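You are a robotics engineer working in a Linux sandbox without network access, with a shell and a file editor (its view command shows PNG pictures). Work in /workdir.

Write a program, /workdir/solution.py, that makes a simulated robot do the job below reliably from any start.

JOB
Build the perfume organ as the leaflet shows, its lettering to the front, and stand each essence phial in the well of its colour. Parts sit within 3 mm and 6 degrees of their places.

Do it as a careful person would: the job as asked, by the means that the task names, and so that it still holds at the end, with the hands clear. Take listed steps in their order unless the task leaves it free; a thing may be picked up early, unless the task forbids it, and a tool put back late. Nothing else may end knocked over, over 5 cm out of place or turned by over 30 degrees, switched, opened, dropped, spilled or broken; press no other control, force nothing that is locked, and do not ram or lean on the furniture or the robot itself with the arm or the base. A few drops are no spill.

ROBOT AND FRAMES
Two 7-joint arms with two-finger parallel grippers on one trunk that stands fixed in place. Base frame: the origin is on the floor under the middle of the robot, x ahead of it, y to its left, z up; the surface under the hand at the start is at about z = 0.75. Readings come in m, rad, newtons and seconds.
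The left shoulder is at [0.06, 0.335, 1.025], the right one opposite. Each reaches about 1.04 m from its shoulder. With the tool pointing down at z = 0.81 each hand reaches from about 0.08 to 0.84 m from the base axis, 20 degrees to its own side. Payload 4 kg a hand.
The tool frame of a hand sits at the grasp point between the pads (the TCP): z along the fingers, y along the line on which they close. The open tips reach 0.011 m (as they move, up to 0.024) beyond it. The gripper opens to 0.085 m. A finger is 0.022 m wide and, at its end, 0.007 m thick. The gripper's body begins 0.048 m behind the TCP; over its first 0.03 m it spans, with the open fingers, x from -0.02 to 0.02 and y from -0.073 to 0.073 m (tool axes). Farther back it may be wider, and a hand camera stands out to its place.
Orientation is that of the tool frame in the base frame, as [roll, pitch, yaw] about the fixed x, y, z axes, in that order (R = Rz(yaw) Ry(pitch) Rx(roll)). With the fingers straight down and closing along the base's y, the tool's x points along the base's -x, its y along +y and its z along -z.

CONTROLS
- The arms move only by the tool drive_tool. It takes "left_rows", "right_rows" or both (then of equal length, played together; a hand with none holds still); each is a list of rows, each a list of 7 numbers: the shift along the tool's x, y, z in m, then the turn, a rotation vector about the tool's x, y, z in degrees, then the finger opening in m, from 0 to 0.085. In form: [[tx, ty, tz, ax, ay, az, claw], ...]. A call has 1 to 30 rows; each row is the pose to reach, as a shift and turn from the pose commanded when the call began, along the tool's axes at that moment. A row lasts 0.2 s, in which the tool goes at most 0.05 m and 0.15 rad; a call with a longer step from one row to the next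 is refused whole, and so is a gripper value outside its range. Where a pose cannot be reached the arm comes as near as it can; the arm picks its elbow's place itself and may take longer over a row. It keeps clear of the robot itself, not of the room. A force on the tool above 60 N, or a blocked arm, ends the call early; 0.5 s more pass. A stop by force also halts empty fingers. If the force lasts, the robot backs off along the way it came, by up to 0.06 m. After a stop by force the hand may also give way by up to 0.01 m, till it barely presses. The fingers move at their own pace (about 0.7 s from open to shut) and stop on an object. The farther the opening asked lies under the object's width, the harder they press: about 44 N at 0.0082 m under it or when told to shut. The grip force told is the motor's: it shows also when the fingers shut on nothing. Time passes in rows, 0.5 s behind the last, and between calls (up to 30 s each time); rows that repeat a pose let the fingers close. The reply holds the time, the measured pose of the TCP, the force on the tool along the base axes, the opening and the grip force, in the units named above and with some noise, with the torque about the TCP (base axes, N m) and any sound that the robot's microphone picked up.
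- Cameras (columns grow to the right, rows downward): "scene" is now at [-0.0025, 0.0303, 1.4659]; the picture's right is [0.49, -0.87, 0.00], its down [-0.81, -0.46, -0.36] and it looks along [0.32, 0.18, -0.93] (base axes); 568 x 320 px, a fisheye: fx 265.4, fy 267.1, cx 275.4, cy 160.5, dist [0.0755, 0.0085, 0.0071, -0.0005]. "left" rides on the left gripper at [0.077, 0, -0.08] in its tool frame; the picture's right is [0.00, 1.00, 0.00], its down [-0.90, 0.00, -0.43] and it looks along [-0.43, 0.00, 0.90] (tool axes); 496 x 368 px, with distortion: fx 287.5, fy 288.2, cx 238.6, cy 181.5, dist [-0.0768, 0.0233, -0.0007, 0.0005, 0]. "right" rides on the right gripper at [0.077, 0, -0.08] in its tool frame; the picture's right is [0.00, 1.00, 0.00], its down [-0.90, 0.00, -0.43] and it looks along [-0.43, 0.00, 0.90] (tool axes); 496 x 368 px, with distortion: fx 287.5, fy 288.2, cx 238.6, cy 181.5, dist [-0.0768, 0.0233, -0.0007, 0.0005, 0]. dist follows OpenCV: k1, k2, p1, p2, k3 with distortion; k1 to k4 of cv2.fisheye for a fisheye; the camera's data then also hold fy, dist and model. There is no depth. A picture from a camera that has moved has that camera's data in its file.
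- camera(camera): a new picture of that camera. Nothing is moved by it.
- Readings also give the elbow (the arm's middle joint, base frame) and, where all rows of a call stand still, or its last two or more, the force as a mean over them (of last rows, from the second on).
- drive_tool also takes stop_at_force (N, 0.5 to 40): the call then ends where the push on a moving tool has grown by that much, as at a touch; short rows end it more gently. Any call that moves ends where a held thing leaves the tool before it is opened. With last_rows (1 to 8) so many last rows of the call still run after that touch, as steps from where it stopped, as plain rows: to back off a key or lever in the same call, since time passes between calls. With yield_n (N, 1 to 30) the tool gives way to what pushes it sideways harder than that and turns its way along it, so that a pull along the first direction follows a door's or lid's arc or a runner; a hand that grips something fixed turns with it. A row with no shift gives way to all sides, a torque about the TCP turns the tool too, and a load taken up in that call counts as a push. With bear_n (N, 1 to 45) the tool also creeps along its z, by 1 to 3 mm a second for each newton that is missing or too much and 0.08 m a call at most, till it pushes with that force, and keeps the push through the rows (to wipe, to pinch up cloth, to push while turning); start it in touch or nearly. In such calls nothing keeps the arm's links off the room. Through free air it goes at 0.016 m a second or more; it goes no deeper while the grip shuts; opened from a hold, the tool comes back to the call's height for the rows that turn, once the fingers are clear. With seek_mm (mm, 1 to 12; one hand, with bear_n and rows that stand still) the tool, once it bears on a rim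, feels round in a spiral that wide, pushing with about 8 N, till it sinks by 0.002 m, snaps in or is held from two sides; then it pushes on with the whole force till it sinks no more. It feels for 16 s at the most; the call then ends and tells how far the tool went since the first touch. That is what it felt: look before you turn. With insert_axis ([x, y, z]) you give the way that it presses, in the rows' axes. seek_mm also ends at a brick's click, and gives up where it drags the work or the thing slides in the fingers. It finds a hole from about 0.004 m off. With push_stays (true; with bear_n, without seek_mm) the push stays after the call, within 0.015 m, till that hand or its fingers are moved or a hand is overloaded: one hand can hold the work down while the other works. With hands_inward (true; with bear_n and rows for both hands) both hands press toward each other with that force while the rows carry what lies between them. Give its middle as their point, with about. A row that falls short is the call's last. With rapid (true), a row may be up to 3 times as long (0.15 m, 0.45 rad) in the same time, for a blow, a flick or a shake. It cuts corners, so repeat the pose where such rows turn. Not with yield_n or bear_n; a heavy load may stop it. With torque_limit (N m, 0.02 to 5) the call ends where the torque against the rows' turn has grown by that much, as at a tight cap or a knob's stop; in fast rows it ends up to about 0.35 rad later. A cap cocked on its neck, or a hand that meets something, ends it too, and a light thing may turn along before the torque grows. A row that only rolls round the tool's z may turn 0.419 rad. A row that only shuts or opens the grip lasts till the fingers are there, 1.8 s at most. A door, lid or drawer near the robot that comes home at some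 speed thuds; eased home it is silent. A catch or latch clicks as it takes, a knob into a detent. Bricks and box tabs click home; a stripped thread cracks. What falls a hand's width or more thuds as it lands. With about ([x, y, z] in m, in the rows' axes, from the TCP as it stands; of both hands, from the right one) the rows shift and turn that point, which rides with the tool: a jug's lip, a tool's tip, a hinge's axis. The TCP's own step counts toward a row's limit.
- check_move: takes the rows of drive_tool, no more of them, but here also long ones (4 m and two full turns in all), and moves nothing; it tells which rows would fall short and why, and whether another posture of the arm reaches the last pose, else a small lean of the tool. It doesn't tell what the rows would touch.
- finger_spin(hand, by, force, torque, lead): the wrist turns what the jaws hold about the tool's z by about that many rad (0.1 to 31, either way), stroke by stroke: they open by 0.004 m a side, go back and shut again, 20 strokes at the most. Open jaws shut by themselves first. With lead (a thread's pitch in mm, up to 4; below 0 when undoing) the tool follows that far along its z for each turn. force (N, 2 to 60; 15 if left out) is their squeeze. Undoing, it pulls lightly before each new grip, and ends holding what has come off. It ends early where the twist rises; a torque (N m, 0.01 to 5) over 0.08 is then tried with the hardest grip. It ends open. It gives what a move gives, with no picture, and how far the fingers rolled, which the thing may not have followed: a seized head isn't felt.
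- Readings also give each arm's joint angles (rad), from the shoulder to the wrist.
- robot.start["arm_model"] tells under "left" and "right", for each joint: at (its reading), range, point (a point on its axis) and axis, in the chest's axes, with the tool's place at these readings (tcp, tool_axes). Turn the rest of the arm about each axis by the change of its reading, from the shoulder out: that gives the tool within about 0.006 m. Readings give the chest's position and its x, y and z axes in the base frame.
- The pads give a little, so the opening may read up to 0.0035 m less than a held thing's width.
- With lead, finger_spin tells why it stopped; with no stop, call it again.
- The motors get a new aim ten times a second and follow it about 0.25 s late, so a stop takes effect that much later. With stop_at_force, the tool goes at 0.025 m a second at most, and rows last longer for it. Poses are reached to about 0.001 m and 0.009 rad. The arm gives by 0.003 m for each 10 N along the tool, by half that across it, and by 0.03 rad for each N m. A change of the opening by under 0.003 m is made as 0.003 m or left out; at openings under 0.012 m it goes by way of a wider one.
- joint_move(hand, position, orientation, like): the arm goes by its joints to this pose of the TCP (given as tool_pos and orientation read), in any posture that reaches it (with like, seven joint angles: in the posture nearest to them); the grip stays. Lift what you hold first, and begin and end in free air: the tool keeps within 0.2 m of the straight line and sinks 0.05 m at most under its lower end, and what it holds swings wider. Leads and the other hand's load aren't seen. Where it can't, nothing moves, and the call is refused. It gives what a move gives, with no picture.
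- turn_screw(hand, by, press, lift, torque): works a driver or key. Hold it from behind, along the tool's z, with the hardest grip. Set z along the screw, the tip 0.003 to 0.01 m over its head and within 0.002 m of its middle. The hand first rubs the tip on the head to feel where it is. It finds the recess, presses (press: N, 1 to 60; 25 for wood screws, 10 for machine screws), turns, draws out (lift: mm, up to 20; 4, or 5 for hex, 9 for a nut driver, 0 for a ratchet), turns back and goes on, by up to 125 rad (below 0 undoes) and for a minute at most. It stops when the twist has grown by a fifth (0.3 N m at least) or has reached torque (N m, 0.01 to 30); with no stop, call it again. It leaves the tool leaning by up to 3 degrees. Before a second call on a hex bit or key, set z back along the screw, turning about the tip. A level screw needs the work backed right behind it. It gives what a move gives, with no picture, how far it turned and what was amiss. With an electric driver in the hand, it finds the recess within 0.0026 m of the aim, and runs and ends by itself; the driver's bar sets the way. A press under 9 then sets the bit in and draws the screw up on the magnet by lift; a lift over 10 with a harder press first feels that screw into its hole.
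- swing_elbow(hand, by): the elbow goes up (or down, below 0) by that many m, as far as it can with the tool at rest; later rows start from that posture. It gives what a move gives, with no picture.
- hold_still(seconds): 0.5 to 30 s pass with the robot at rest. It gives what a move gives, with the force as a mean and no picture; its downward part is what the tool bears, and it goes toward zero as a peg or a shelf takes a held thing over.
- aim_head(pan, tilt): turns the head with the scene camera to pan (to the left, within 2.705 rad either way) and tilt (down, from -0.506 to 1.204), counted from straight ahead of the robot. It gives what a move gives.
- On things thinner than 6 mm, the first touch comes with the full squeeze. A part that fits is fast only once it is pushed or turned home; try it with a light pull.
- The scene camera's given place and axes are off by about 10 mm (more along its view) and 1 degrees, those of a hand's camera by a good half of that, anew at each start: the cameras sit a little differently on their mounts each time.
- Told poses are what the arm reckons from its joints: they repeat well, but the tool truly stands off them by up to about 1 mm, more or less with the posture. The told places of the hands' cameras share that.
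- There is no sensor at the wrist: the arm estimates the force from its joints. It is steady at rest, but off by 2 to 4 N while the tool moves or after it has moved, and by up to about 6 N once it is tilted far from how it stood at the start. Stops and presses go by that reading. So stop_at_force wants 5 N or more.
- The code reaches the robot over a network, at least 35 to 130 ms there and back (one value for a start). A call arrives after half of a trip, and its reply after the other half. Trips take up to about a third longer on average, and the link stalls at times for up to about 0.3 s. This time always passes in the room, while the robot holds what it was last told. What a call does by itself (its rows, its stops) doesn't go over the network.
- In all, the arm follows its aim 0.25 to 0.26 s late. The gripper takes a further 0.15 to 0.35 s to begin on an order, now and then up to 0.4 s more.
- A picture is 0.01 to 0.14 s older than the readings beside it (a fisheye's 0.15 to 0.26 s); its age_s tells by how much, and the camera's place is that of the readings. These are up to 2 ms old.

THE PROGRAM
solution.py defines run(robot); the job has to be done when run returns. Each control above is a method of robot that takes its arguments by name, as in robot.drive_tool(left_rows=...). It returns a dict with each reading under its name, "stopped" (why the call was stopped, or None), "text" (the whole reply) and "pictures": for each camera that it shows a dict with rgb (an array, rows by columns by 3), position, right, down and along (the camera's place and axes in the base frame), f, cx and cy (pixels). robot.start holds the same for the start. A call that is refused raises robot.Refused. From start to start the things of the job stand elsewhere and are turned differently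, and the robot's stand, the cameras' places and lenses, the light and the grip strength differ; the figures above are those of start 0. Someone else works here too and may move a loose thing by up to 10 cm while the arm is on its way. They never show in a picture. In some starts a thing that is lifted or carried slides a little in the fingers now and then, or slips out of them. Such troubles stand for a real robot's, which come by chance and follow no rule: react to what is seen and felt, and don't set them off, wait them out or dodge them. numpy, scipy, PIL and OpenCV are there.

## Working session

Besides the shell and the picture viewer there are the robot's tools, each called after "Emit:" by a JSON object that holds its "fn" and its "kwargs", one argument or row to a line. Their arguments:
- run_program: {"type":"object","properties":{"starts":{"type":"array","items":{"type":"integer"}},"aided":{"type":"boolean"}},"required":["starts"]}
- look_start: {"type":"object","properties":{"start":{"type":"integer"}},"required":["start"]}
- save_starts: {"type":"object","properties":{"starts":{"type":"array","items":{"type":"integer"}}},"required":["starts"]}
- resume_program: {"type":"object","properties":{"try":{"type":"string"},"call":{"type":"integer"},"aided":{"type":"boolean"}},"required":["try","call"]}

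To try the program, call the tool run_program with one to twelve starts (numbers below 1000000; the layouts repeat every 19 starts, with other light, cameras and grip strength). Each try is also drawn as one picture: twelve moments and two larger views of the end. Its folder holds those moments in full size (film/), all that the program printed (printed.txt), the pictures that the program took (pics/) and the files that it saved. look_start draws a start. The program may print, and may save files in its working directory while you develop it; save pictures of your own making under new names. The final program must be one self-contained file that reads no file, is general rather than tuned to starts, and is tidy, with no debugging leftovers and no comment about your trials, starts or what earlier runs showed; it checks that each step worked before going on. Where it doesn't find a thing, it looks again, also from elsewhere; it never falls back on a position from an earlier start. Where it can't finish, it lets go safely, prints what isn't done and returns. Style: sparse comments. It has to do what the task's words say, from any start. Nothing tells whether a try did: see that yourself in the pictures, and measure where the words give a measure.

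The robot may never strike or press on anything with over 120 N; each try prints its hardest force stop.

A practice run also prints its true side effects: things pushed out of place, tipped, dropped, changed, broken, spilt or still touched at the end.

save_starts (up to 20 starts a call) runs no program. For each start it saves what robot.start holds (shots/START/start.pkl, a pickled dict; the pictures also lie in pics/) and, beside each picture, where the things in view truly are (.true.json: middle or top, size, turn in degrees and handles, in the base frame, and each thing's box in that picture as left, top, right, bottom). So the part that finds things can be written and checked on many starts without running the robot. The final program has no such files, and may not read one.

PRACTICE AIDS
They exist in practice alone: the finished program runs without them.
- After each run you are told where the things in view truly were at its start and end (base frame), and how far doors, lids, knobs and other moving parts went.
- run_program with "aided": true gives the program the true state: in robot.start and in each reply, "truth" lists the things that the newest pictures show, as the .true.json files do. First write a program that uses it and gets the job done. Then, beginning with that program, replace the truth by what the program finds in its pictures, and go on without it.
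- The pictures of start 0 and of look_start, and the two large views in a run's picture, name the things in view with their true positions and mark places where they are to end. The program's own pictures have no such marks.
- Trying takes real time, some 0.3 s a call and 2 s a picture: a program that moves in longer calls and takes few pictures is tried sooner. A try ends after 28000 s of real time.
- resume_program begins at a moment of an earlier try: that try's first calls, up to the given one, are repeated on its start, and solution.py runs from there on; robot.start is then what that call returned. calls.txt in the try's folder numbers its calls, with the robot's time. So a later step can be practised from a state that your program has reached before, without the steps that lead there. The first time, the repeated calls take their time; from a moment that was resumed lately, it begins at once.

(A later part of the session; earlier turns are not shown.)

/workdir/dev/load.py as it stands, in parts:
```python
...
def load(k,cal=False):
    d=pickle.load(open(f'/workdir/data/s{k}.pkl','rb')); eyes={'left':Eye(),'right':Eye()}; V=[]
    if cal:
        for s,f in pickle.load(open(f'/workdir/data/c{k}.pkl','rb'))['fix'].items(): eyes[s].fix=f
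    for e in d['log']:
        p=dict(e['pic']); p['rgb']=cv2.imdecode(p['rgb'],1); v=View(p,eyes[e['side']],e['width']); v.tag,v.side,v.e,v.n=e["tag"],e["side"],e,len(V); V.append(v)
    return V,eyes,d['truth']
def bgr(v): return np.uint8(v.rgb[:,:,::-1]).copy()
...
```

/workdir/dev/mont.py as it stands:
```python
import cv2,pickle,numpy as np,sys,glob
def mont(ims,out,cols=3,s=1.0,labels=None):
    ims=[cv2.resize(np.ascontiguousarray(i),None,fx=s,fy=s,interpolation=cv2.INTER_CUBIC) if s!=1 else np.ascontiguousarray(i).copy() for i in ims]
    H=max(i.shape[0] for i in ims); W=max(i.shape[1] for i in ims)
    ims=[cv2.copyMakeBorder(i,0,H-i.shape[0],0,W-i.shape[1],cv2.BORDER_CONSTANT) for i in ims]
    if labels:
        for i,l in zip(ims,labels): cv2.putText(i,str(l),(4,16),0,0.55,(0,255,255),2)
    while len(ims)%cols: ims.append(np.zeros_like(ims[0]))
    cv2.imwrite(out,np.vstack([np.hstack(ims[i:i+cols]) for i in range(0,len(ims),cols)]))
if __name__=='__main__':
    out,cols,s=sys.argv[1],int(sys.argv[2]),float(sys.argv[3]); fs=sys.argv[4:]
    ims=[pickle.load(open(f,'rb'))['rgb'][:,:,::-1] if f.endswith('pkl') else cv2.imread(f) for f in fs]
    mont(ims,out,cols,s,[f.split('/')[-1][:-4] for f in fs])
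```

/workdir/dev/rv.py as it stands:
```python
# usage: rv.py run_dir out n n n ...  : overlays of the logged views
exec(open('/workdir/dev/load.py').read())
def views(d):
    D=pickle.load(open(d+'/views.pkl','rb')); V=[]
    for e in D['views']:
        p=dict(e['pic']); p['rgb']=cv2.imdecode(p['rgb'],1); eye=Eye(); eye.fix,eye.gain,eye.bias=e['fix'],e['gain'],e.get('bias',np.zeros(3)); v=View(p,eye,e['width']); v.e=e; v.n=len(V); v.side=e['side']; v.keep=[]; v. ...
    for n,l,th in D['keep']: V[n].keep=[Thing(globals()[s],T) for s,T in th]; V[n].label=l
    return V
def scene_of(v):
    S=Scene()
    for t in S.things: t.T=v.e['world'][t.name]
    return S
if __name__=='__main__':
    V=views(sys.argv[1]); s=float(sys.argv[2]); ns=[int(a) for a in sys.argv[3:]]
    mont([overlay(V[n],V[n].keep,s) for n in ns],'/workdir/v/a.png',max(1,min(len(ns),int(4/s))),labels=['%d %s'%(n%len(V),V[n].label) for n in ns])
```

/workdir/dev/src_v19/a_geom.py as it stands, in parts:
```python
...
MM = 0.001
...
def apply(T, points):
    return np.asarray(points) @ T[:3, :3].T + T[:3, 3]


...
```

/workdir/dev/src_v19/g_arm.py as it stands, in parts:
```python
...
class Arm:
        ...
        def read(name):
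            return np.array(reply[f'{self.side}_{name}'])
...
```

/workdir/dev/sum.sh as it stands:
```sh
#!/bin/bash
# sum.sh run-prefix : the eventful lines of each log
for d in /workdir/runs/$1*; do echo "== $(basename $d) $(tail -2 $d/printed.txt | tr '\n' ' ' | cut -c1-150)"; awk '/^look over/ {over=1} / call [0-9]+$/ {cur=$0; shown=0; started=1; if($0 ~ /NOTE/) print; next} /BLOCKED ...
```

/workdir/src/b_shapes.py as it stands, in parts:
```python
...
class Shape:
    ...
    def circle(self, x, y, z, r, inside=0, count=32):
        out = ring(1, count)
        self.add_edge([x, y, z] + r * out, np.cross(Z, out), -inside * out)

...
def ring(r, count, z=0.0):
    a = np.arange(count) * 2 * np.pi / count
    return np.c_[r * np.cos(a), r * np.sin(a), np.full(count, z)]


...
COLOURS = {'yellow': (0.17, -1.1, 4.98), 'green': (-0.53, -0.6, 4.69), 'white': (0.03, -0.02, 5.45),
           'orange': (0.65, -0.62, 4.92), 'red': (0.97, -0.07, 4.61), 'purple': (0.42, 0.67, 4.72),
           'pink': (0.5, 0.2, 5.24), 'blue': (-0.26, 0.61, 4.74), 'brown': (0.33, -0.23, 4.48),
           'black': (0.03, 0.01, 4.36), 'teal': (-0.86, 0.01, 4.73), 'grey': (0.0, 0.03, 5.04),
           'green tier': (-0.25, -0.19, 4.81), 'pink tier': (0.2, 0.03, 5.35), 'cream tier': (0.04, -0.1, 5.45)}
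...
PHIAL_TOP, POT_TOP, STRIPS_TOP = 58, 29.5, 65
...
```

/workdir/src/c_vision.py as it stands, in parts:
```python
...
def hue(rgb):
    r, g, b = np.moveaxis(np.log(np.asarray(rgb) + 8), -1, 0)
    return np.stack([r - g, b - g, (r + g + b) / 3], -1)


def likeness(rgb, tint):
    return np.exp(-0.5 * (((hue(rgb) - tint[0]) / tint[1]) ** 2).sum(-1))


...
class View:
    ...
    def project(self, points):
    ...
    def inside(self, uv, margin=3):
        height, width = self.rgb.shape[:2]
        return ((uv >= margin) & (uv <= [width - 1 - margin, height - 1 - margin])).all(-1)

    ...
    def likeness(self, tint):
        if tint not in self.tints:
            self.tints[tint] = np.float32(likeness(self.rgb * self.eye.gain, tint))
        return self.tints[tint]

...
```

Emit:
{"fn": "run_program", "kwargs": {
  "starts": [102,103,104,105,106,107,108,109]
}}

```text
start 102: the program ran to its end; ended at 1001 s after 539 calls; force stops 0; side effects: none; picture: runs/038_start102/film.png
truly, at the start (base frame, m): organ base middle [0.488, 0.1, 0.77], turned -90.0 degrees; stepped cheek middle [0.576, -0.218, 0.845], turned -180.0 degrees; stepped cheek middle [0.628, -0.218, 0.845], turned -180.0 degrees; green tier middle [0.479, 0.39, 0.767], turned -90.0 degrees; brown essence phial middle [0.456, -0.288, 0.788], turned 96.0 degrees; black essence phial middle [0.403, -0.213, 0.788], turned -134.0 degrees; teal essence phial middle [0.519, -0.154, 0.788], turned -43.0 degrees; grey essence phial middle [0.461, -0.095, 0.788], turned -108.0 degrees; pink tier middle [0.555, 0.39, 0.767], turned -90.0 degrees; red essence phial middle [0.403, -0.095, 0.788], turned -160.0 degrees; purple essence phial middle [0.519, -0.272, 0.788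], turned -17.0 degrees; pink essence phial middle [0.458, -0.17, 0.788], turned 177.0 degrees; blue essence phial middle [0.403, -0.272, 0.788], turned -121.0 degrees; cream tier middle [0.37, 0.399, 0.767], turned -99.0 degrees; yellow essence phial middle [0.519, -0.213, 0.788], turned -30.0 degrees; green essence phial middle [0.461, -0.213, 0.788], turned -82.0 degrees
truly, at the end (base frame, m): organ base middle [0.488, 0.1, 0.77], turned -90.0 degrees; stepped cheek middle [0.51, -0.012, 0.859], turned -90.0 degrees; stepped cheek middle [0.51, 0.212, 0.859], turned -90.0 degrees; green tier middle [0.453, 0.1, 0.801], turned -90.0 degrees; brown essence phial middle [0.453, 0.174, 0.826], turned 66.0 degrees; black essence phial middle [0.453, 0.124, 0.826], turned -104.0 degrees; teal essence phial middle [0.453, 0.075, 0.826], turned 74.0 degrees; grey essence phial middle [0.453, 0.024, 0.826], turned 45.0 degrees; pink tier middle [0.501, 0.1, 0.833], turned -90.0 degrees; red essence phial middle [0.501, 0.174, 0.858], turned 75.0 degrees; purple essence phial middle [0.501, 0.125, 0.858], turned -50.0 degrees; pink essence phial middle [0.501, 0.074, 0.858], turned -154.0 degrees; blue essence phial middle [0.501, 0.024, 0.858], turned 34.0 degrees; cream tier middle [0.548, 0.1, 0.865], turned -90.0 degrees; yellow essence phial middle [0.549, 0.175, 0.89], turned 60.0 degrees; green essence phial middle [0.548, 0.125, 0.89], turned -22.0 degrees
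the pink tier slipped out of the fingers
the strip pot needs a look from all sides
The perfume organ is built and filled.
calls 539 sim 1001.2 pics 169 real 930

start 103: the program ran to its end; ended at 949 s after 514 calls; force stops 0; side effects: none; picture: runs/038_start103/film.png
truly, at the start (base frame, m): organ base middle [0.488, 0.1, 0.77], turned -90.0 degrees; stepped cheek middle [0.576, -0.218, 0.845], turned -180.0 degrees; stepped cheek middle [0.628, -0.218, 0.845], turned -180.0 degrees; green tier middle [0.494, 0.395, 0.767], turned -90.0 degrees; brown essence phial middle [0.464, -0.289, 0.788], turned -139.0 degrees; black essence phial middle [0.403, -0.213, 0.788], turned -134.0 degrees; teal essence phial middle [0.519, -0.154, 0.788], turned -43.0 degrees; grey essence phial middle [0.461, -0.095, 0.788], turned -108.0 degrees; pink tier middle [0.555, 0.39, 0.767], turned -90.0 degrees; red essence phial middle [0.403, -0.095, 0.788], turned -160.0 degrees; purple essence phial middle [0.519, -0.272, 0.788], turned -17.0 degrees; pink essence phial middle [0.461, -0.154, 0.788], turned -95.0 degrees; blue essence phial middle [0.403, -0.272, 0.788], turned -121.0 degrees; cream tier middle [0.403, 0.39, 0.767], turned -90.0 degrees; yellow essence phial middle [0.519, -0.213, 0.788], turned -30.0 degrees; green essence phial middle [0.461, -0.213, 0.788], turned -82.0 degrees
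truly, at the end (base frame, m): organ base middle [0.488, 0.1, 0.77], turned -90.0 degrees; stepped cheek middle [0.509, 0.212, 0.859], turned -90.0 degrees; stepped cheek middle [0.509, -0.012, 0.859], turned -90.0 degrees; green tier middle [0.452, 0.1, 0.801], turned -90.0 degrees; brown essence phial middle [0.452, 0.175, 0.826], turned -169.0 degrees; black essence phial middle [0.453, 0.126, 0.826], turned 172.0 degrees; teal essence phial middle [0.453, 0.075, 0.826], turned 89.0 degrees; grey essence phial middle [0.452, 0.025, 0.826], turned 42.0 degrees; pink tier middle [0.5, 0.101, 0.833], turned -90.0 degrees; red essence phial middle [0.501, 0.176, 0.858], turned 62.0 degrees; purple essence phial middle [0.501, 0.127, 0.858], turned -49.0 degrees; pink essence phial middle [0.5, 0.076, 0.858], turned -126.0 degrees; blue essence phial middle [0.5, 0.025, 0.858], turned 3.0 degrees; cream tier middle [0.548, 0.101, 0.865], turned -90.0 degrees; yellow essence phial middle [0.547, 0.176, 0.89], turned 60.0 degrees; green essence phial middle [0.547, 0.125, 0.89], turned 15.0 degrees
the pink tier is not where it was
The perfume organ is built and filled.
calls 514 sim 949.0 pics 162 real 881

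start 104: the program ran to its end; ended at 1082 s after 565 calls; force stops 0; side effects: none; picture: runs/038_start104/film.png
truly, at the start (base frame, m): organ base middle [0.442, 0.0, 0.77], turned -90.0 degrees; stepped cheek middle [0.531, -0.318, 0.845], turned -180.0 degrees; stepped cheek middle [0.583, -0.318, 0.845], turned -180.0 degrees; green tier middle [0.433, 0.29, 0.767], turned -90.0 degrees; brown essence phial middle [0.416, -0.372, 0.788], turned -69.0 degrees; black essence phial middle [0.358, -0.313, 0.788], turned -134.0 degrees; teal essence phial middle [0.474, -0.254, 0.788], turned -43.0 degrees; grey essence phial middle [0.416, -0.195, 0.788], turned -108.0 degrees; pink tier middle [0.509, 0.29, 0.767], turned -90.0 degrees; red essence phial middle [0.358, -0.195, 0.788], turned -160.0 degrees; purple essence phial middle [0.474, -0.372, 0.788], turned -17.0 degrees; pink essence phial middle [0.416, -0.254, 0.788], turned -95.0 degrees; blue essence phial middle [0.342, -0.36, 0.788], turned -167.0 degrees; cream tier middle [0.347, 0.308, 0.767], turned -90.0 degrees; yellow essence phial middle [0.474, -0.313, 0.788], turned -30.0 degrees; green essence phial middle [0.416, -0.313, 0.788], turned -82.0 degrees
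truly, at the end (base frame, m): organ base middle [0.443, 0.0, 0.77], turned -90.0 degrees; stepped cheek middle [0.464, 0.112, 0.859], turned -90.0 degrees; stepped cheek middle [0.464, -0.112, 0.859], turned -90.0 degrees; green tier middle [0.407, 0.0, 0.801], turned -90.0 degrees; brown essence phial middle [0.407, 0.074, 0.826], turned 47.0 degrees; black essence phial middle [0.406, 0.025, 0.826], turned 17.0 degrees; teal essence phial middle [0.408, -0.026, 0.826], turned 82.0 degrees; grey essence phial middle [0.408, -0.075, 0.826], turned 76.0 degrees; pink tier middle [0.455, -0.001, 0.833], turned -90.0 degrees; red essence phial middle [0.455, 0.074, 0.858], turned -7.0 degrees; purple essence phial middle [0.455, 0.024, 0.858], turned 135.0 degrees; pink essence phial middle [0.456, -0.026, 0.858], turned -130.0 degrees; blue essence phial middle [0.456, -0.075, 0.858], turned -45.0 degrees; cream tier middle [0.503, -0.001, 0.865], turned -90.0 degrees; yellow essence phial middle [0.502, 0.075, 0.89], turned 121.0 degrees; green essence phial middle [0.503, 0.024, 0.89], turned 72.0 degrees
the pink tier is not where it was
the pink phial slipped out of the fingers
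The perfume organ is built and filled.
calls 565 sim 1081.6 pics 180 real 974

start 105: the program ran to its end; ended at 929 s after 513 calls; force stops 0; side effects: none; picture: runs/038_start105/film.png
truly, at the start (base frame, m): organ base middle [0.488, 0.15, 0.77], turned -90.0 degrees; stepped cheek middle [0.576, -0.168, 0.845], turned -180.0 degrees; stepped cheek middle [0.628, -0.168, 0.845], turned -180.0 degrees; green tier middle [0.479, 0.44, 0.767], turned -90.0 degrees; brown essence phial middle [0.461, -0.222, 0.788], turned -69.0 degrees; black essence phial middle [0.403, -0.163, 0.788], turned -134.0 degrees; teal essence phial middle [0.519, -0.104, 0.788], turned -43.0 degrees; grey essence phial middle [0.461, -0.045, 0.788], turned -108.0 degrees; pink tier middle [0.555, 0.44, 0.767], turned -90.0 degrees; red essence phial middle [0.384, -0.047, 0.788], turned -61.0 degrees; purple essence phial middle [0.519, -0.222, 0.788], turned -17.0 degrees; pink essence phial middle [0.461, -0.104, 0.788], turned -95.0 degrees; blue essence phial middle [0.403, -0.222, 0.788], turned -121.0 degrees; cream tier middle [0.328, 0.212, 0.758], turned 88.0 degrees; yellow essence phial middle [0.519, -0.163, 0.788], turned -30.0 degrees; green essence phial middle [0.461, -0.163, 0.788], turned -82.0 degrees
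truly, at the end (base frame, m): organ base middle [0.488, 0.15, 0.77], turned -90.0 degrees; stepped cheek middle [0.508, 0.262, 0.859], turned -90.0 degrees; stepped cheek middle [0.509, 0.038, 0.859], turned -90.0 degrees; green tier middle [0.452, 0.15, 0.801], turned -90.0 degrees; brown essence phial middle [0.453, 0.225, 0.826], turned -9.0 degrees; black essence phial middle [0.452, 0.176, 0.826], turned 75.0 degrees; teal essence phial middle [0.452, 0.125, 0.826], turned 105.0 degrees; grey essence phial middle [0.452, 0.075, 0.826], turned 103.0 degrees; pink tier middle [0.5, 0.15, 0.833], turned -90.0 degrees; red essence phial middle [0.499, 0.226, 0.858], turned 149.0 degrees; purple essence phial middle [0.5, 0.176, 0.858], turned -46.0 degrees; pink essence phial middle [0.499, 0.125, 0.858], turned 113.0 degrees; blue essence phial middle [0.5, 0.076, 0.858], turned -151.0 degrees; cream tier middle [0.548, 0.15, 0.865], turned -90.0 degrees; yellow essence phial middle [0.548, 0.226, 0.89], turned 46.0 degrees; green essence phial middle [0.548, 0.175, 0.89], turned 32.0 degrees
The perfume organ is built and filled.
calls 513 sim 929.3 pics 157 real 913

start 106: the program ran to its end; ended at 775 s after 465 calls; force stops 0; side effects: none; picture: runs/038_start106/film.png
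truly, at the start (base frame, m): organ base middle [0.408, 0.011, 0.77], turned 175.0 degrees; stepped cheek middle [0.526, -0.318, 0.845], turned -180.0 degrees; stepped cheek middle [0.578, -0.318, 0.845], turned -180.0 degrees; green tier middle [0.429, 0.29, 0.767], turned -90.0 degrees; brown essence phial middle [0.399, -0.389, 0.788], turned 4.0 degrees; black essence phial middle [0.335, -0.313, 0.788], turned -164.0 degrees; teal essence phial middle [0.469, -0.254, 0.788], turned -43.0 degrees; grey essence phial middle [0.411, -0.195, 0.788], turned -108.0 degrees; pink tier middle [0.505, 0.29, 0.767], turned -90.0 degrees; red essence phial middle [0.353, -0.195, 0.788], turned -160.0 degrees; purple essence phial middle [0.466, -0.383, 0.788], turned 88.0 degrees; pink essence phial middle [0.411, -0.254, 0.788], turned -95.0 degrees; blue essence phial middle [0.353, -0.372, 0.788], turned -121.0 degrees; cream tier middle [0.353, 0.29, 0.767], turned -90.0 degrees; yellow essence phial middle [0.463, -0.332, 0.788], turned -162.0 degrees; green essence phial middle [0.411, -0.313, 0.788], turned -82.0 degrees
truly, at the end (base frame, m): organ base middle [0.408, 0.011, 0.77], turned 175.0 degrees; stepped cheek middle [0.518, -0.019, 0.859], turned 175.0 degrees; stepped cheek middle [0.295, 0.0, 0.859], turned 175.0 degrees; green tier middle [0.411, 0.047, 0.801], turned 175.0 degrees; brown essence phial middle [0.486, 0.041, 0.826], turned 59.0 degrees; black essence phial middle [0.436, 0.045, 0.826], turned -133.0 degrees; teal essence phial middle [0.386, 0.049, 0.826], turned 13.0 degrees; grey essence phial middle [0.337, 0.054, 0.826], turned -53.0 degrees; pink tier middle [0.407, -0.001, 0.833], turned 175.0 degrees; red essence phial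 middle [0.481, -0.007, 0.858], turned -100.0 degrees; purple essence phial middle [0.432, -0.003, 0.858], turned 142.0 degrees; pink essence phial middle [0.382, 0.002, 0.858], turned -40.0 degrees; blue essence phial middle [0.332, 0.007, 0.858], turned -35.0 degrees; cream tier middle [0.403, -0.048, 0.865], turned 175.0 degrees; yellow essence phial middle [0.478, -0.054, 0.89], turned -138.0 degrees; green essence phial middle [0.427, -0.05, 0.89], turned -27.0 degrees
The perfume organ is built and filled.
calls 465 sim 775.2 pics 154 real 800

start 107: the program ran to its end; ended at 970 s after 521 calls; force stops 0; side effects: none; picture: runs/038_start107/film.png
truly, at the start (base frame, m): organ base middle [0.383, 0.147, 0.77], turned -91.0 degrees; stepped cheek middle [0.464, -0.172, 0.845], turned 179.0 degrees; stepped cheek middle [0.516, -0.174, 0.845], turned 179.0 degrees; green tier middle [0.381, 0.438, 0.767], turned -91.0 degrees; brown essence phial middle [0.347, -0.224, 0.788], turned -70.0 degrees; black essence phial middle [0.275, -0.165, 0.788], turned -89.0 degrees; teal essence phial middle [0.408, -0.107, 0.788], turned -44.0 degrees; grey essence phial middle [0.352, -0.047, 0.788], turned -109.0 degrees; pink tier middle [0.457, 0.436, 0.767], turned -91.0 degrees; red essence phial middle [0.294, -0.046, 0.788], turned -161.0 degrees; purple essence phial middle [0.405, -0.225, 0.788], turned -18.0 degrees; pink essence phial middle [0.346, -0.117, 0.788], turned -137.0 degrees; blue essence phial middle [0.289, -0.222, 0.788], turned -122.0 degrees; cream tier middle [0.305, 0.439, 0.767], turned -91.0 degrees; yellow essence phial middle [0.407, -0.166, 0.788], turned -31.0 degrees; green essence phial middle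 [0.349, -0.165, 0.788], turned -83.0 degrees
truly, at the end (base frame, m): organ base middle [0.383, 0.147, 0.77], turned -91.0 degrees; stepped cheek middle [0.406, 0.259, 0.859], turned -91.0 degrees; stepped cheek middle [0.402, 0.035, 0.859], turned -92.0 degrees; green tier middle [0.347, 0.149, 0.801], turned -91.0 degrees; brown essence phial middle [0.349, 0.224, 0.826], turned -42.0 degrees; black essence phial middle [0.348, 0.174, 0.826], turned 141.0 degrees; teal essence phial middle [0.347, 0.124, 0.826], turned 106.0 degrees; grey essence phial middle [0.346, 0.074, 0.826], turned 39.0 degrees; pink tier middle [0.395, 0.148, 0.833], turned -91.0 degrees; red essence phial middle [0.396, 0.222, 0.858], turned 69.0 degrees; purple essence phial middle [0.395, 0.172, 0.858], turned 10.0 degrees; pink essence phial middle [0.394, 0.123, 0.858], turned 12.0 degrees; blue essence phial middle [0.393, 0.073, 0.858], turned 25.0 degrees; cream tier middle [0.443, 0.147, 0.865], turned -91.0 degrees; yellow essence phial middle [0.444, 0.222, 0.89], turned 177.0 degrees; green essence phial middle [0.442, 0.172, 0.89], turned 153.0 degrees
the pink tier slipped out of the fingers
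The perfume organ is built and filled.
calls 521 sim 970.3 pics 163 real 903

start 108: the program ran to its end; ended at 906 s after 518 calls; force stops 0; side effects: none; picture: runs/038_start108/film.png
truly, at the start (base frame, m): organ base middle [0.488, 0.0, 0.77], turned -90.0 degrees; stepped cheek middle [0.576, -0.318, 0.845], turned -180.0 degrees; stepped cheek middle [0.628, -0.318, 0.845], turned -180.0 degrees; green tier middle [0.493, 0.349, 0.767], turned -88.0 degrees; brown essence phial middle [0.461, -0.372, 0.788], turned -69.0 degrees; black essence phial middle [0.403, -0.313, 0.788], turned -134.0 degrees; teal essence phial middle [0.519, -0.254, 0.788], turned -43.0 degrees; grey essence phial middle [0.461, -0.195, 0.788], turned -108.0 degrees; pink tier middle [0.555, 0.29, 0.767], turned -90.0 degrees; red essence phial middle [0.403, -0.195, 0.788], turned -160.0 degrees; purple essence phial middle [0.519, -0.372, 0.788], turned -17.0 degrees; pink essence phial middle [0.461, -0.254, 0.788], turned -95.0 degrees; blue essence phial middle [0.384, -0.371, 0.788], turned 77.0 degrees; cream tier middle [0.406, 0.305, 0.767], turned -92.0 degrees; yellow essence phial middle [0.519, -0.313, 0.788], turned -30.0 degrees; green essence phial middle [0.461, -0.313, 0.788], turned -82.0 degrees
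truly, at the end (base frame, m): organ base middle [0.488, 0.0, 0.77], turned -90.0 degrees; stepped cheek middle [0.509, -0.112, 0.859], turned -90.0 degrees; stepped cheek middle [0.509, 0.112, 0.859], turned -90.0 degrees; green tier middle [0.452, 0.0, 0.801], turned -90.0 degrees; brown essence phial middle [0.452, 0.076, 0.826], turned 81.0 degrees; black essence phial middle [0.453, 0.025, 0.826], turned 15.0 degrees; teal essence phial middle [0.452, -0.025, 0.826], turned 111.0 degrees; grey essence phial middle [0.452, -0.075, 0.826], turned 44.0 degrees; pink tier middle [0.5, 0.0, 0.833], turned -90.0 degrees; red essence phial middle [0.5, 0.075, 0.858], turned 152.0 degrees; purple essence phial middle [0.5, 0.025, 0.858], turned 130.0 degrees; pink essence phial middle [0.5, -0.025, 0.858], turned 48.0 degrees; blue essence phial middle [0.499, -0.075, 0.858], turned -135.0 degrees; cream tier middle [0.548, 0.0, 0.865], turned -90.0 degrees; yellow essence phial middle [0.548, 0.076, 0.89], turned 120.0 degrees; green essence phial middle [0.548, 0.026, 0.89], turned 70.0 degrees
the crest slipped out of the fingers
The perfume organ is built and filled.
calls 518 sim 905.8 pics 164 real 895

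start 109: the program ran to its end; ended at 875 s after 482 calls; force stops 0; side effects: none; picture: runs/038_start109/film.png
truly, at the start (base frame, m): organ base middle [0.538, 0.15, 0.77], turned -90.0 degrees; stepped cheek middle [0.626, -0.168, 0.845], turned -180.0 degrees; stepped cheek middle [0.678, -0.168, 0.845], turned -180.0 degrees; green tier middle [0.529, 0.44, 0.767], turned -90.0 degrees; brown essence phial middle [0.524, -0.235, 0.788], turned -79.0 degrees; black essence phial middle [0.453, -0.163, 0.788], turned -134.0 degrees; teal essence phial middle [0.56, -0.095, 0.788], turned -38.0 degrees; grey essence phial middle [0.511, -0.045, 0.788], turned -108.0 degrees; pink tier middle [0.607, 0.504, 0.767], turned -88.0 degrees; red essence phial middle [0.453, -0.045, 0.788], turned -160.0 degrees; purple essence phial middle [0.569, -0.222, 0.788], turned -17.0 degrees; pink essence phial middle [0.511, -0.104, 0.788], turned -95.0 degrees; blue essence phial middle [0.441, -0.218, 0.788], turned -64.0 degrees; cream tier middle [0.453, 0.44, 0.767], turned -90.0 degrees; yellow essence phial middle [0.569, -0.163, 0.788], turned -30.0 degrees; green essence phial middle [0.511, -0.163, 0.788], turned -82.0 degrees
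truly, at the end (base frame, m): organ base middle [0.538, 0.15, 0.77], turned -90.0 degrees; stepped cheek middle [0.559, 0.262, 0.859], turned -90.0 degrees; stepped cheek middle [0.56, 0.038, 0.859], turned -90.0 degrees; green tier middle [0.503, 0.15, 0.801], turned -90.0 degrees; brown essence phial middle [0.504, 0.225, 0.826], turned -19.0 degrees; black essence phial middle [0.503, 0.175, 0.826], turned -106.0 degrees; teal essence phial middle [0.503, 0.126, 0.826], turned -1.0 degrees; grey essence phial middle [0.503, 0.075, 0.826], turned 102.0 degrees; pink tier middle [0.55, 0.15, 0.833], turned -90.0 degrees; red essence phial middle [0.55, 0.224, 0.858], turned 74.0 degrees; purple essence phial middle [0.55, 0.175, 0.858], turned -47.0 degrees; pink essence phial middle [0.55, 0.124, 0.858], turned -65.0 degrees; blue essence phial middle [0.551, 0.074, 0.858], turned -4.0 degrees; cream tier middle [0.598, 0.149, 0.865], turned -90.0 degrees; yellow essence phial middle [0.598, 0.224, 0.89], turned 30.0 degrees; green essence phial middle [0.598, 0.175, 0.89], turned 13.0 degrees
The perfume organ is built and filled.
calls 482 sim 874.7 pics 154 real 844
```

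```bash
cd /workdir; dev/sum.sh 038 130 24; ls runs/038_start102/film; python3 - <<'E'
import cv2,glob,sys
sys.path.insert(0,'dev')
from mont import mont
ims=[];lab=[]
for d in sorted(glob.glob('runs/038*')):
    f=cv2.imread(d+'/film.png'); print(f.shape)
E
```

```text
== 038_start102 The perfume organ is built and filled. calls 539 sim 1001.2 pics 169 real 930 
pink tier left 3.3 call 129
  SOUND 139 ['heard: thud']
TROUBLE 140 ('the pink tier slipped out of the fingers',) None
  found pink tier 1.00 hue 0.1 lean 0 [559.6 390.2 759.3]
cream tier left 1.2 call 175
 SLID 68 0.98 0.94 133 [-0.2  0.   4.1  0.  -1.2  0.3]
grey phial right 1.8 call 460
 SLID 148 0.72 0.77 85 [ 1.8  0.   1.5  0.  -3.2  0. ]
strip pot right 3.4 call 482
TROUBLE 502 ('the strip pot needs a look from all sides',) None
look over call 518
 NOTE escape left [ 460.5   81.3 1029.3]
== 038_start103 The perfume organ is built and filled. calls 514 sim 949.0 pics 162 real 881 
pink tier left 1.2 call 138
TROUBLE 144 ('the pink tier is not where it was',) None
  found pink tier 1.00 hue 0.1 lean 0 [465.6 373.9 759.4]
green phial left 3.2 call 244
 SLID 87 0.96 0.91 103 [  2.6  -0.    6.9   0.1 -13.1  -0. ]
== 038_start104 The perfume organ is built and filled. calls 565 sim 1081.6 pics 180 real 974 
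left cheek right 2.2 call 77
 SLID 31 0.86 0.78 133 [ 1.1 -0.1  3.3  0.2  1.9 -0.7]
 BLOCKED [-0.1 -0.2  6.5  3.4  1.3  1.7] [-0.3 -0.8 -2.1] stopped in row 10 
 SEEK [0.3 1.3 0.1 2.1 5.5 9.2] [-1.1  2.2  2.8] None
pink tier left 3.2 call 143
TROUBLE 149 ('the pink tier is not where it was',) None
  found pink tier 1.00 hue 0.1 lean 0 [426.8 283.6 758.8]
crest left 2.2 call 206
 SLID 75 1.00 1.00 81 [  2.   -0.1  -6.9   1.2 -33.   -0.4]
pink phial right 1.9 call 352
TROUBLE 363 ('the pink phial slipped out of the fingers',) None
  found pink phial 0.84 hue 0.2 lean 90 [ 458.7 -316.7  771.2]
  found grey phial 0.80 hue 0.5 lean 75 [ 416.6 -187.1  768.5]
  found pink phial 0.84 hue 0.2 lean 90 [ 458.7 -316.7  771.2]
  found grey phial 0.80 hue 0.5 lean 75 [ 416.6 -187.1  768.5]
blue phial right 1.9 call 409
 SLID 137 0.92 0.72 84 [ 0.5  0.   1.9  0.1 -2.7 -0. ]
== 038_start105 The perfume organ is built and filled. calls 513 sim 929.3 pics 157 real 913 
crest left 1.7 call 187
 BLOCKED [-0.1  0.4  2.1 -1.8 10.3  0.2] [0.2 0.3 1.9] stopped in row 19 
== 038_start106 The perfume organ is built and filled. calls 465 sim 775.2 pics 154 real 800 
== 038_start107 The perfume organ is built and filled. calls 521 sim 970.3 pics 163 real 903 
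pink tier left 3.2 call 150
  SOUND 160 ['heard: thud']
TROUBLE 161 ('the pink tier slipped out of the fingers',) None
  found pink tier 0.94 hue 0.1 lean 0 [456.  434.7 760. ]
== 038_start108 The perfume organ is built and filled. calls 518 sim 905.8 pics 164 real 895 
left cheek right 2.7 call 71
 BLOCKED [ 0.1  0.9  7.1 -1.7 -2.2 -4.6] [0.4 0.4 1.6] stopped in row 11 
 SEEK [ -0.3   1.5  -0.7  15.8 -13.9  -1.7] [-0.5  0.3  0.7] stopped in row 3 (right hand): it sank and bears again, or i
crest left 2.8 call 182
TROUBLE 194 ('the crest slipped out of the fingers',) None
  found crest 0.79 hue 0.2 lean 0 [621.  303.6 758.1]
== 038_start109 The perfume organ is built and filled. calls 482 sim 874.7 pics 154 real 844 
left cheek left 6.3 call 71
 SLID 31 0.83 0.87 114 [ 2.8  0.   4.4 -0.1  1.  -1.1]
00_0s.png
01_34s.png
02_87s.png
03_141s.png
04_182s.png
05_235s.png
06_334s.png
07_415s.png
08_523s.png
09_651s.png
10_891s.png
11_1001s.png
(1000, 1280, 3)
(1000, 1280, 3)
(1000, 1280, 3)
(1000, 1280, 3)
(1000, 1280, 3)
(1000, 1280, 3)
(1000, 1280, 3)
(1000, 1280, 3)
```

```bash
cd /workdir; cat > dev/ends.py <<'E'
# montage of the last pictures (look over) of each try
import cv2,glob,sys
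sys.path.insert(0,'/workdir/dev')
from mont import mont
ims=[];lab=[]
for d in sorted(glob.glob('/workdir/runs/%s*'%sys.argv[1])):
    f=cv2.imread(d+'/film.png'); ims.append(f[-460:,:640] if sys.argv[2]=='l' else f[-460:,640:]); lab.append(d.split('/')[-1])
mont(ims,'/workdir/v/a.png',3,labels=lab)
E
python3 dev/ends.py 038 l; grep -A14 "^crest left 1.7" runs/038_start105/log.txt | cut -c1-120 | tail -9; grep -A25 "^crest left 1.7" runs/038_start105/log.txt | cut -c1-120 | tail -11;  grep -B6 -A8 "TROUBLE 502" runs/038_start102/log.txt | cut -c1-120
```

```text
  confirm crest [65] 0.49 0.39 105 hue 6.0 [-0.5 -0.4  0.2 -0.1 -0.9  8.7]
 grip 11.9 [ 0.2 -0.7  1.2]
   refit | 0.74 0.72 89 [ 0.4  0.2  1.3  1.3 -0.9  1.2] | 0.85 0.75 88 [0.2 0.2 4.2 1.1 9.6 1.1]
 hand 66 0.74 0.72 89 [ 0.4 -0.2 -1.3  1.3  0.9 -1.2]
 seat 0.99 544 [ 0.2  0.1 -0.1  0.3  0.1  1.5]
 hand 67 0.76 0.73 89 [-0.1  0.3 -0.1  0.5  0.2 -0.9]
 seat 0.99 523 [-0.3  0.2  0.1  0.3  0.2  0.1]
 hand 68 0.90 0.89 66 [ -0.    0.    0.3   0.3 -10.4  -1. ]
 high 4.6 [-0.3  0.4  2.1 -0.7 20.3  0.6]
 BLOCKED [-0.1  0.4  2.1 -1.8 10.3  0.2] [0.2 0.3 1.9] stopped in row 19 
 hand 69 0.78 0.73 87 [ 0.3  0.1  0.2  0.2  0.8 -0.4]
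 seat 0.99 535 [ 0.2 -0.1 -0.2  0.1 -0.1 -0.1]
 hand 70 0.83 0.73 87 [-0.3  0.   0.1  0.1  0.7 -0.3]
 seat 0.99 525 [-0.1  0.  -0.   0.1  0.1  0.5]
 hand 71 0.95 0.94 61 [ -0.    0.1   0.6  -0.  -10.5  -0.1]
 high 3.2 [-0.5 -0.2  1.4  1.1 14.3  0.4]
 in [ 0.3 -0.4  1.7  0.5  3.7  1.4] [0.5 0.1 1. ] stopped in row 19 
  confirm crest [72] 0.96 0.70 161 hue 6.0 [-0.1  0.5 -0.5 -0.2 -0.4  1.1]
yellow phial left 3.0 call 215
  confirm yellow phial [73] 0.92 0.86 124 hue 0.5 [-1.5 -0.5 -0.  -1.1  0.5  0. ]
 seat 0.88 166 [-0.2  0.5 -0.4 -0.  -0.2 -0.2]
 hand 155 0.92 0.75 26 [ 0.  -0.   0.1 -0.  -0.8 -0. ]
 seat 0.81 91 [ 0.2  0.4  0.  -0.   0.  -0.7]
 in [ 0.1  0.3 -0.4  1.4  3.5 -1.2] [ 0.3 -1.1  5.9] None
   refit | 0.58 0.37 31 [-0.3  0.3  0.1 -0.1  0.  -0. ] | 0.83 0.72 37 [   0.3   -4.6   -0.1 -166.4  -17.9    1.2]
  confirm strip pot [156] 0.83 0.72 37 hue 0.3 [ -0.3   4.6  -0.1 166.4  17.7   1.1]
TROUBLE 502 ('the strip pot needs a look from all sides',) None
  confirm base [157, 158, 159, 160, 161, 162] 0.85 0.82 1649 hue 0.0 [ 0.1 -0.6 -0.   1.  -0.3  1.4]
  confirm red phial [157, 158, 159, 160, 161, 162] 0.89 0.87 233 hue 0.5 [-0.4  0.1  0.3 -0.  -0.1  0. ]
  confirm purple phial [157, 158, 159, 160, 161, 162] 0.92 0.88 292 hue 0.0 [-0.9  0.3 -0.1  0.2 -0.8 -0. ]
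  confirm pink phial [157, 158, 159, 160, 161, 162] 0.84 0.80 293 hue 0.0 [-0.5  0.1 -0.5  0.3 -0.4 -0.1]
  confirm blue phial [157, 158, 159, 160, 161, 162] 0.93 0.91 264 hue 0.2 [ 0.3  0.  -0.2 -0.3 -0.5 -0. ]
  confirm brown phial [157, 158, 159, 160, 161, 162] 0.80 0.76 252 hue 0.1 [-0.5 -0.1 -0.4 -0.6  0.3  0. ]
  confirm black phial [157, 158, 159, 160, 161, 162] 0.79 0.71 269 hue 0.0 [-0.4 -0.2 -0.4 -0.3  0.   0. ]
  confirm teal phial [157, 158, 159, 160, 161, 162] 0.85 0.81 273 hue 0.2 [ 0.4 -0.4 -0.3 -0.1 -0.4 -0. ]
```

View /workdir/runs/038_start102/film.png

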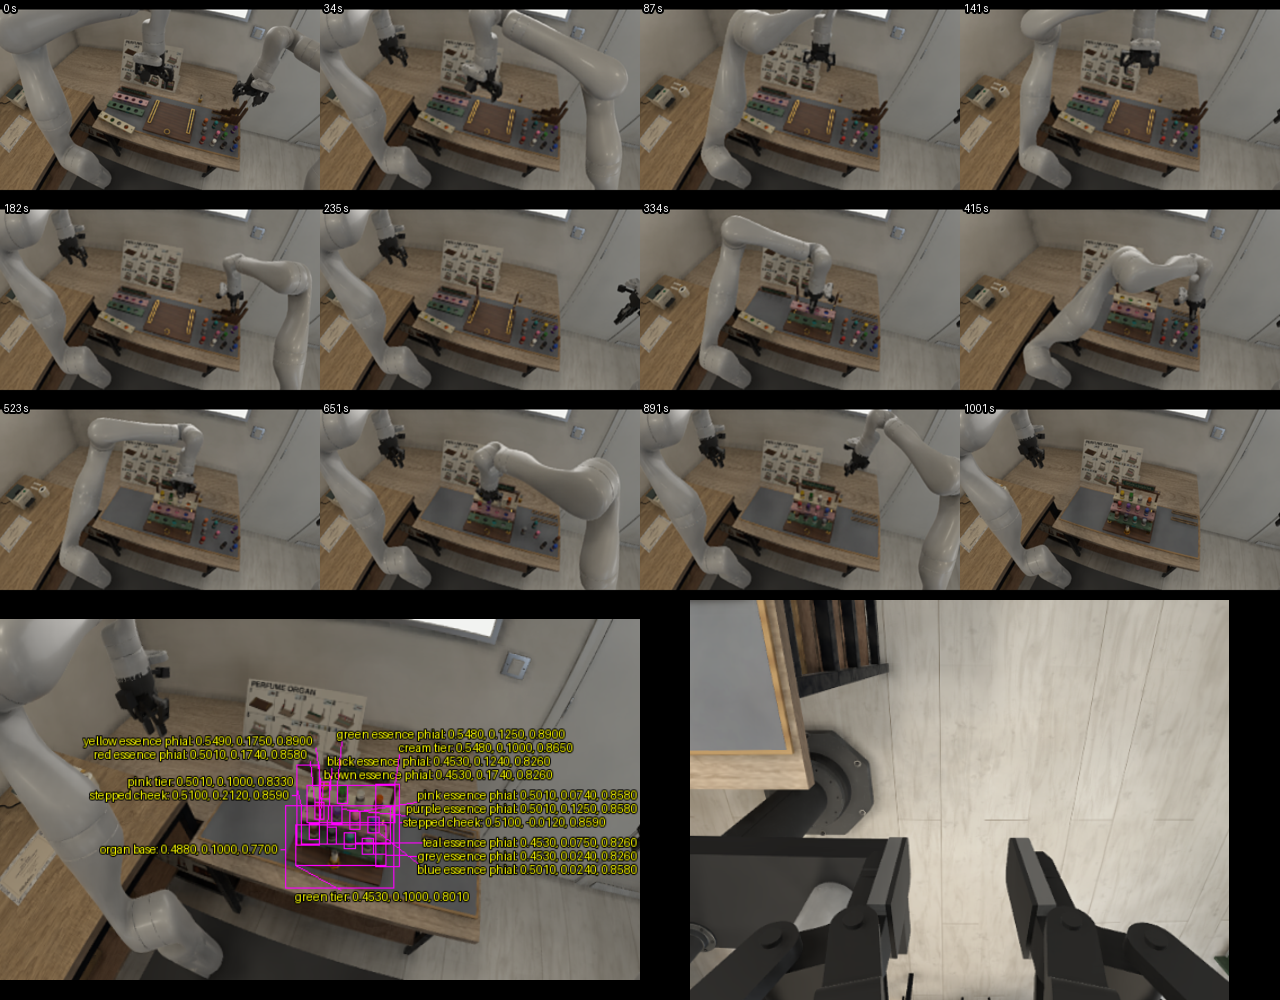

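```bash
cd /workdir; ls runs/038_start102/pics | tail -8; cat > dev/ends.py <<'E'
# for each try: of its last pictures, the one that shows the organ best from the front
exec(open('/workdir/dev/load.py').read())
import json,re
ims=[];lab=[]
for d in sorted(glob.glob('/workdir/runs/%s*'%sys.argv[1])):
    fs=sorted(glob.glob(d+'/pics/*.png'),key=lambda f:int(re.findall(r'\d+',os.path.basename(f))[0]))[-6:]
    best=None
    for f in fs:
        im=cv2.imread(f); j=json.load(open(f[:-4]+'.json'))
        h=hue(im[:,:,::-1].astype(np.float32)); green=likeness(im[:,:,::-1].astype(np.float32),(COLOURS['green tier'],(0.1,0.1,0.6))).sum()
        if best is None or green>best[0]: best=green,im
    ims.append(cv2.resize(best[1],None,fx=1.3,fy=1.3,interpolation=cv2.INTER_CUBIC)); lab.append(d.split('/')[-1])
mont(ims,'/workdir/v/a.png',3,labels=lab)
E
python3 dev/ends.py 038
```

```text
577_left.json
577_left.png
579_left.json
579_left.png
581_left.json
581_left.png
586_left.json
586_left.png
```

View /workdir/v/a.png

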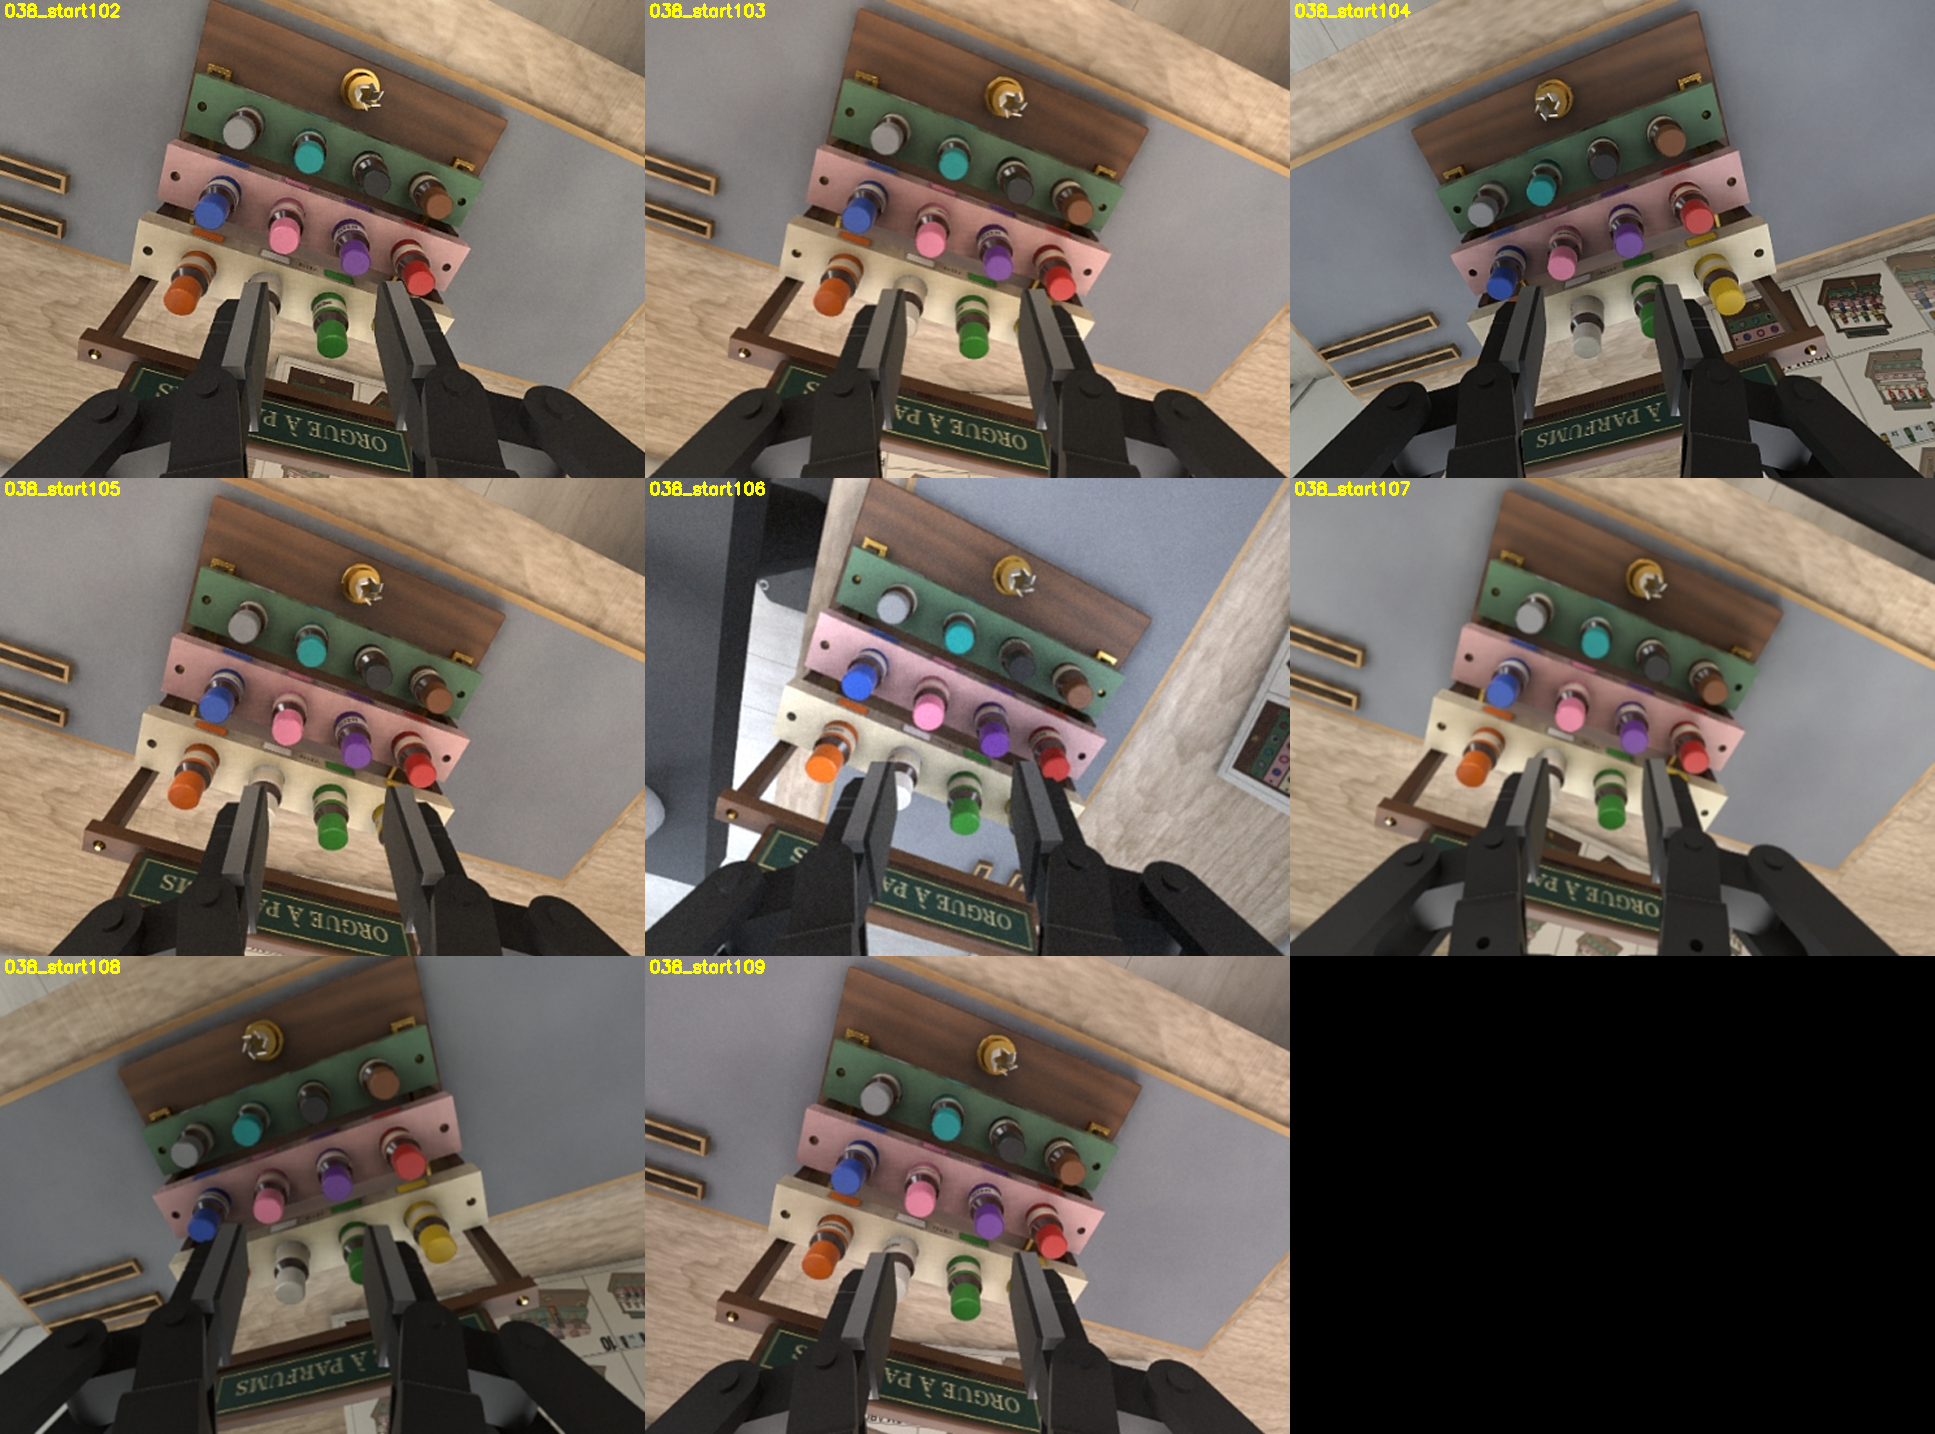

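```bash
cd /workdir; grep -B1 "confirm strip pot" runs/038_start102/log.txt | tail -8 | cut -c1-140; cat > /tmp/z.py <<'E'
exec(open('/workdir/dev/rv.py').read().split("if __name__")[0])
V=views('runs/038_start102'); ims=[]
for n in range(156,169):
    v=V[n]; S=scene_of(V[-1]); p=S.parts[-1]; uv=v.project(apply(p.home,[0,0,0.025]))
    if not v.inside(uv[None],10)[0]: continue
    s=4; M=np.array([[s,0,160-s*uv[0]],[0,s,160-s*uv[1]]]); im=cv2.warpAffine(bgr(v),M,(320,320),flags=cv2.INTER_CUBIC)
    for q in v.project(apply(p.home,ring(0.012,24,POT_TOP*MM))): cv2.circle(im,tuple(int(x) for x in M@np.r_[q,1]),1,(0,255,0),-1)
    ims.append(im)
mont(ims,'v/a.png',5)
E
python3 /tmp/z.py
```

```text
   refit | 0.58 0.37 31 [-0.3  0.3  0.1 -0.1  0.  -0. ] | 0.83 0.72 37 [   0.3   -4.6   -0.1 -166.4  -17.9    1.2]
  confirm strip pot [156] 0.83 0.72 37 hue 0.3 [ -0.3   4.6  -0.1 166.4  17.7   1.1]
--
  confirm grey phial [157, 158, 159, 160, 161, 162] 0.84 0.83 368 hue 0.0 [ 0.2 -0.2 -0.4  0.2  0.3  0. ]
  confirm strip pot [157, 158, 159, 160, 161, 162] 0.92 0.90 244 hue 1.4 [0.3 0.4 0.3 0.1 0.2 0. ]
--
  confirm grey phial [163, 164, 165, 166, 167, 168] 0.85 0.83 274 hue 0.0 [ 0.6 -1.1 -0.8  1.   0.1  0. ]
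  confirm strip pot [163, 164, 165, 166, 167, 168] 0.90 0.83 204 hue 0.3 [ 0.5  0.2  0.3  0.1 -0.1  0. ]
```

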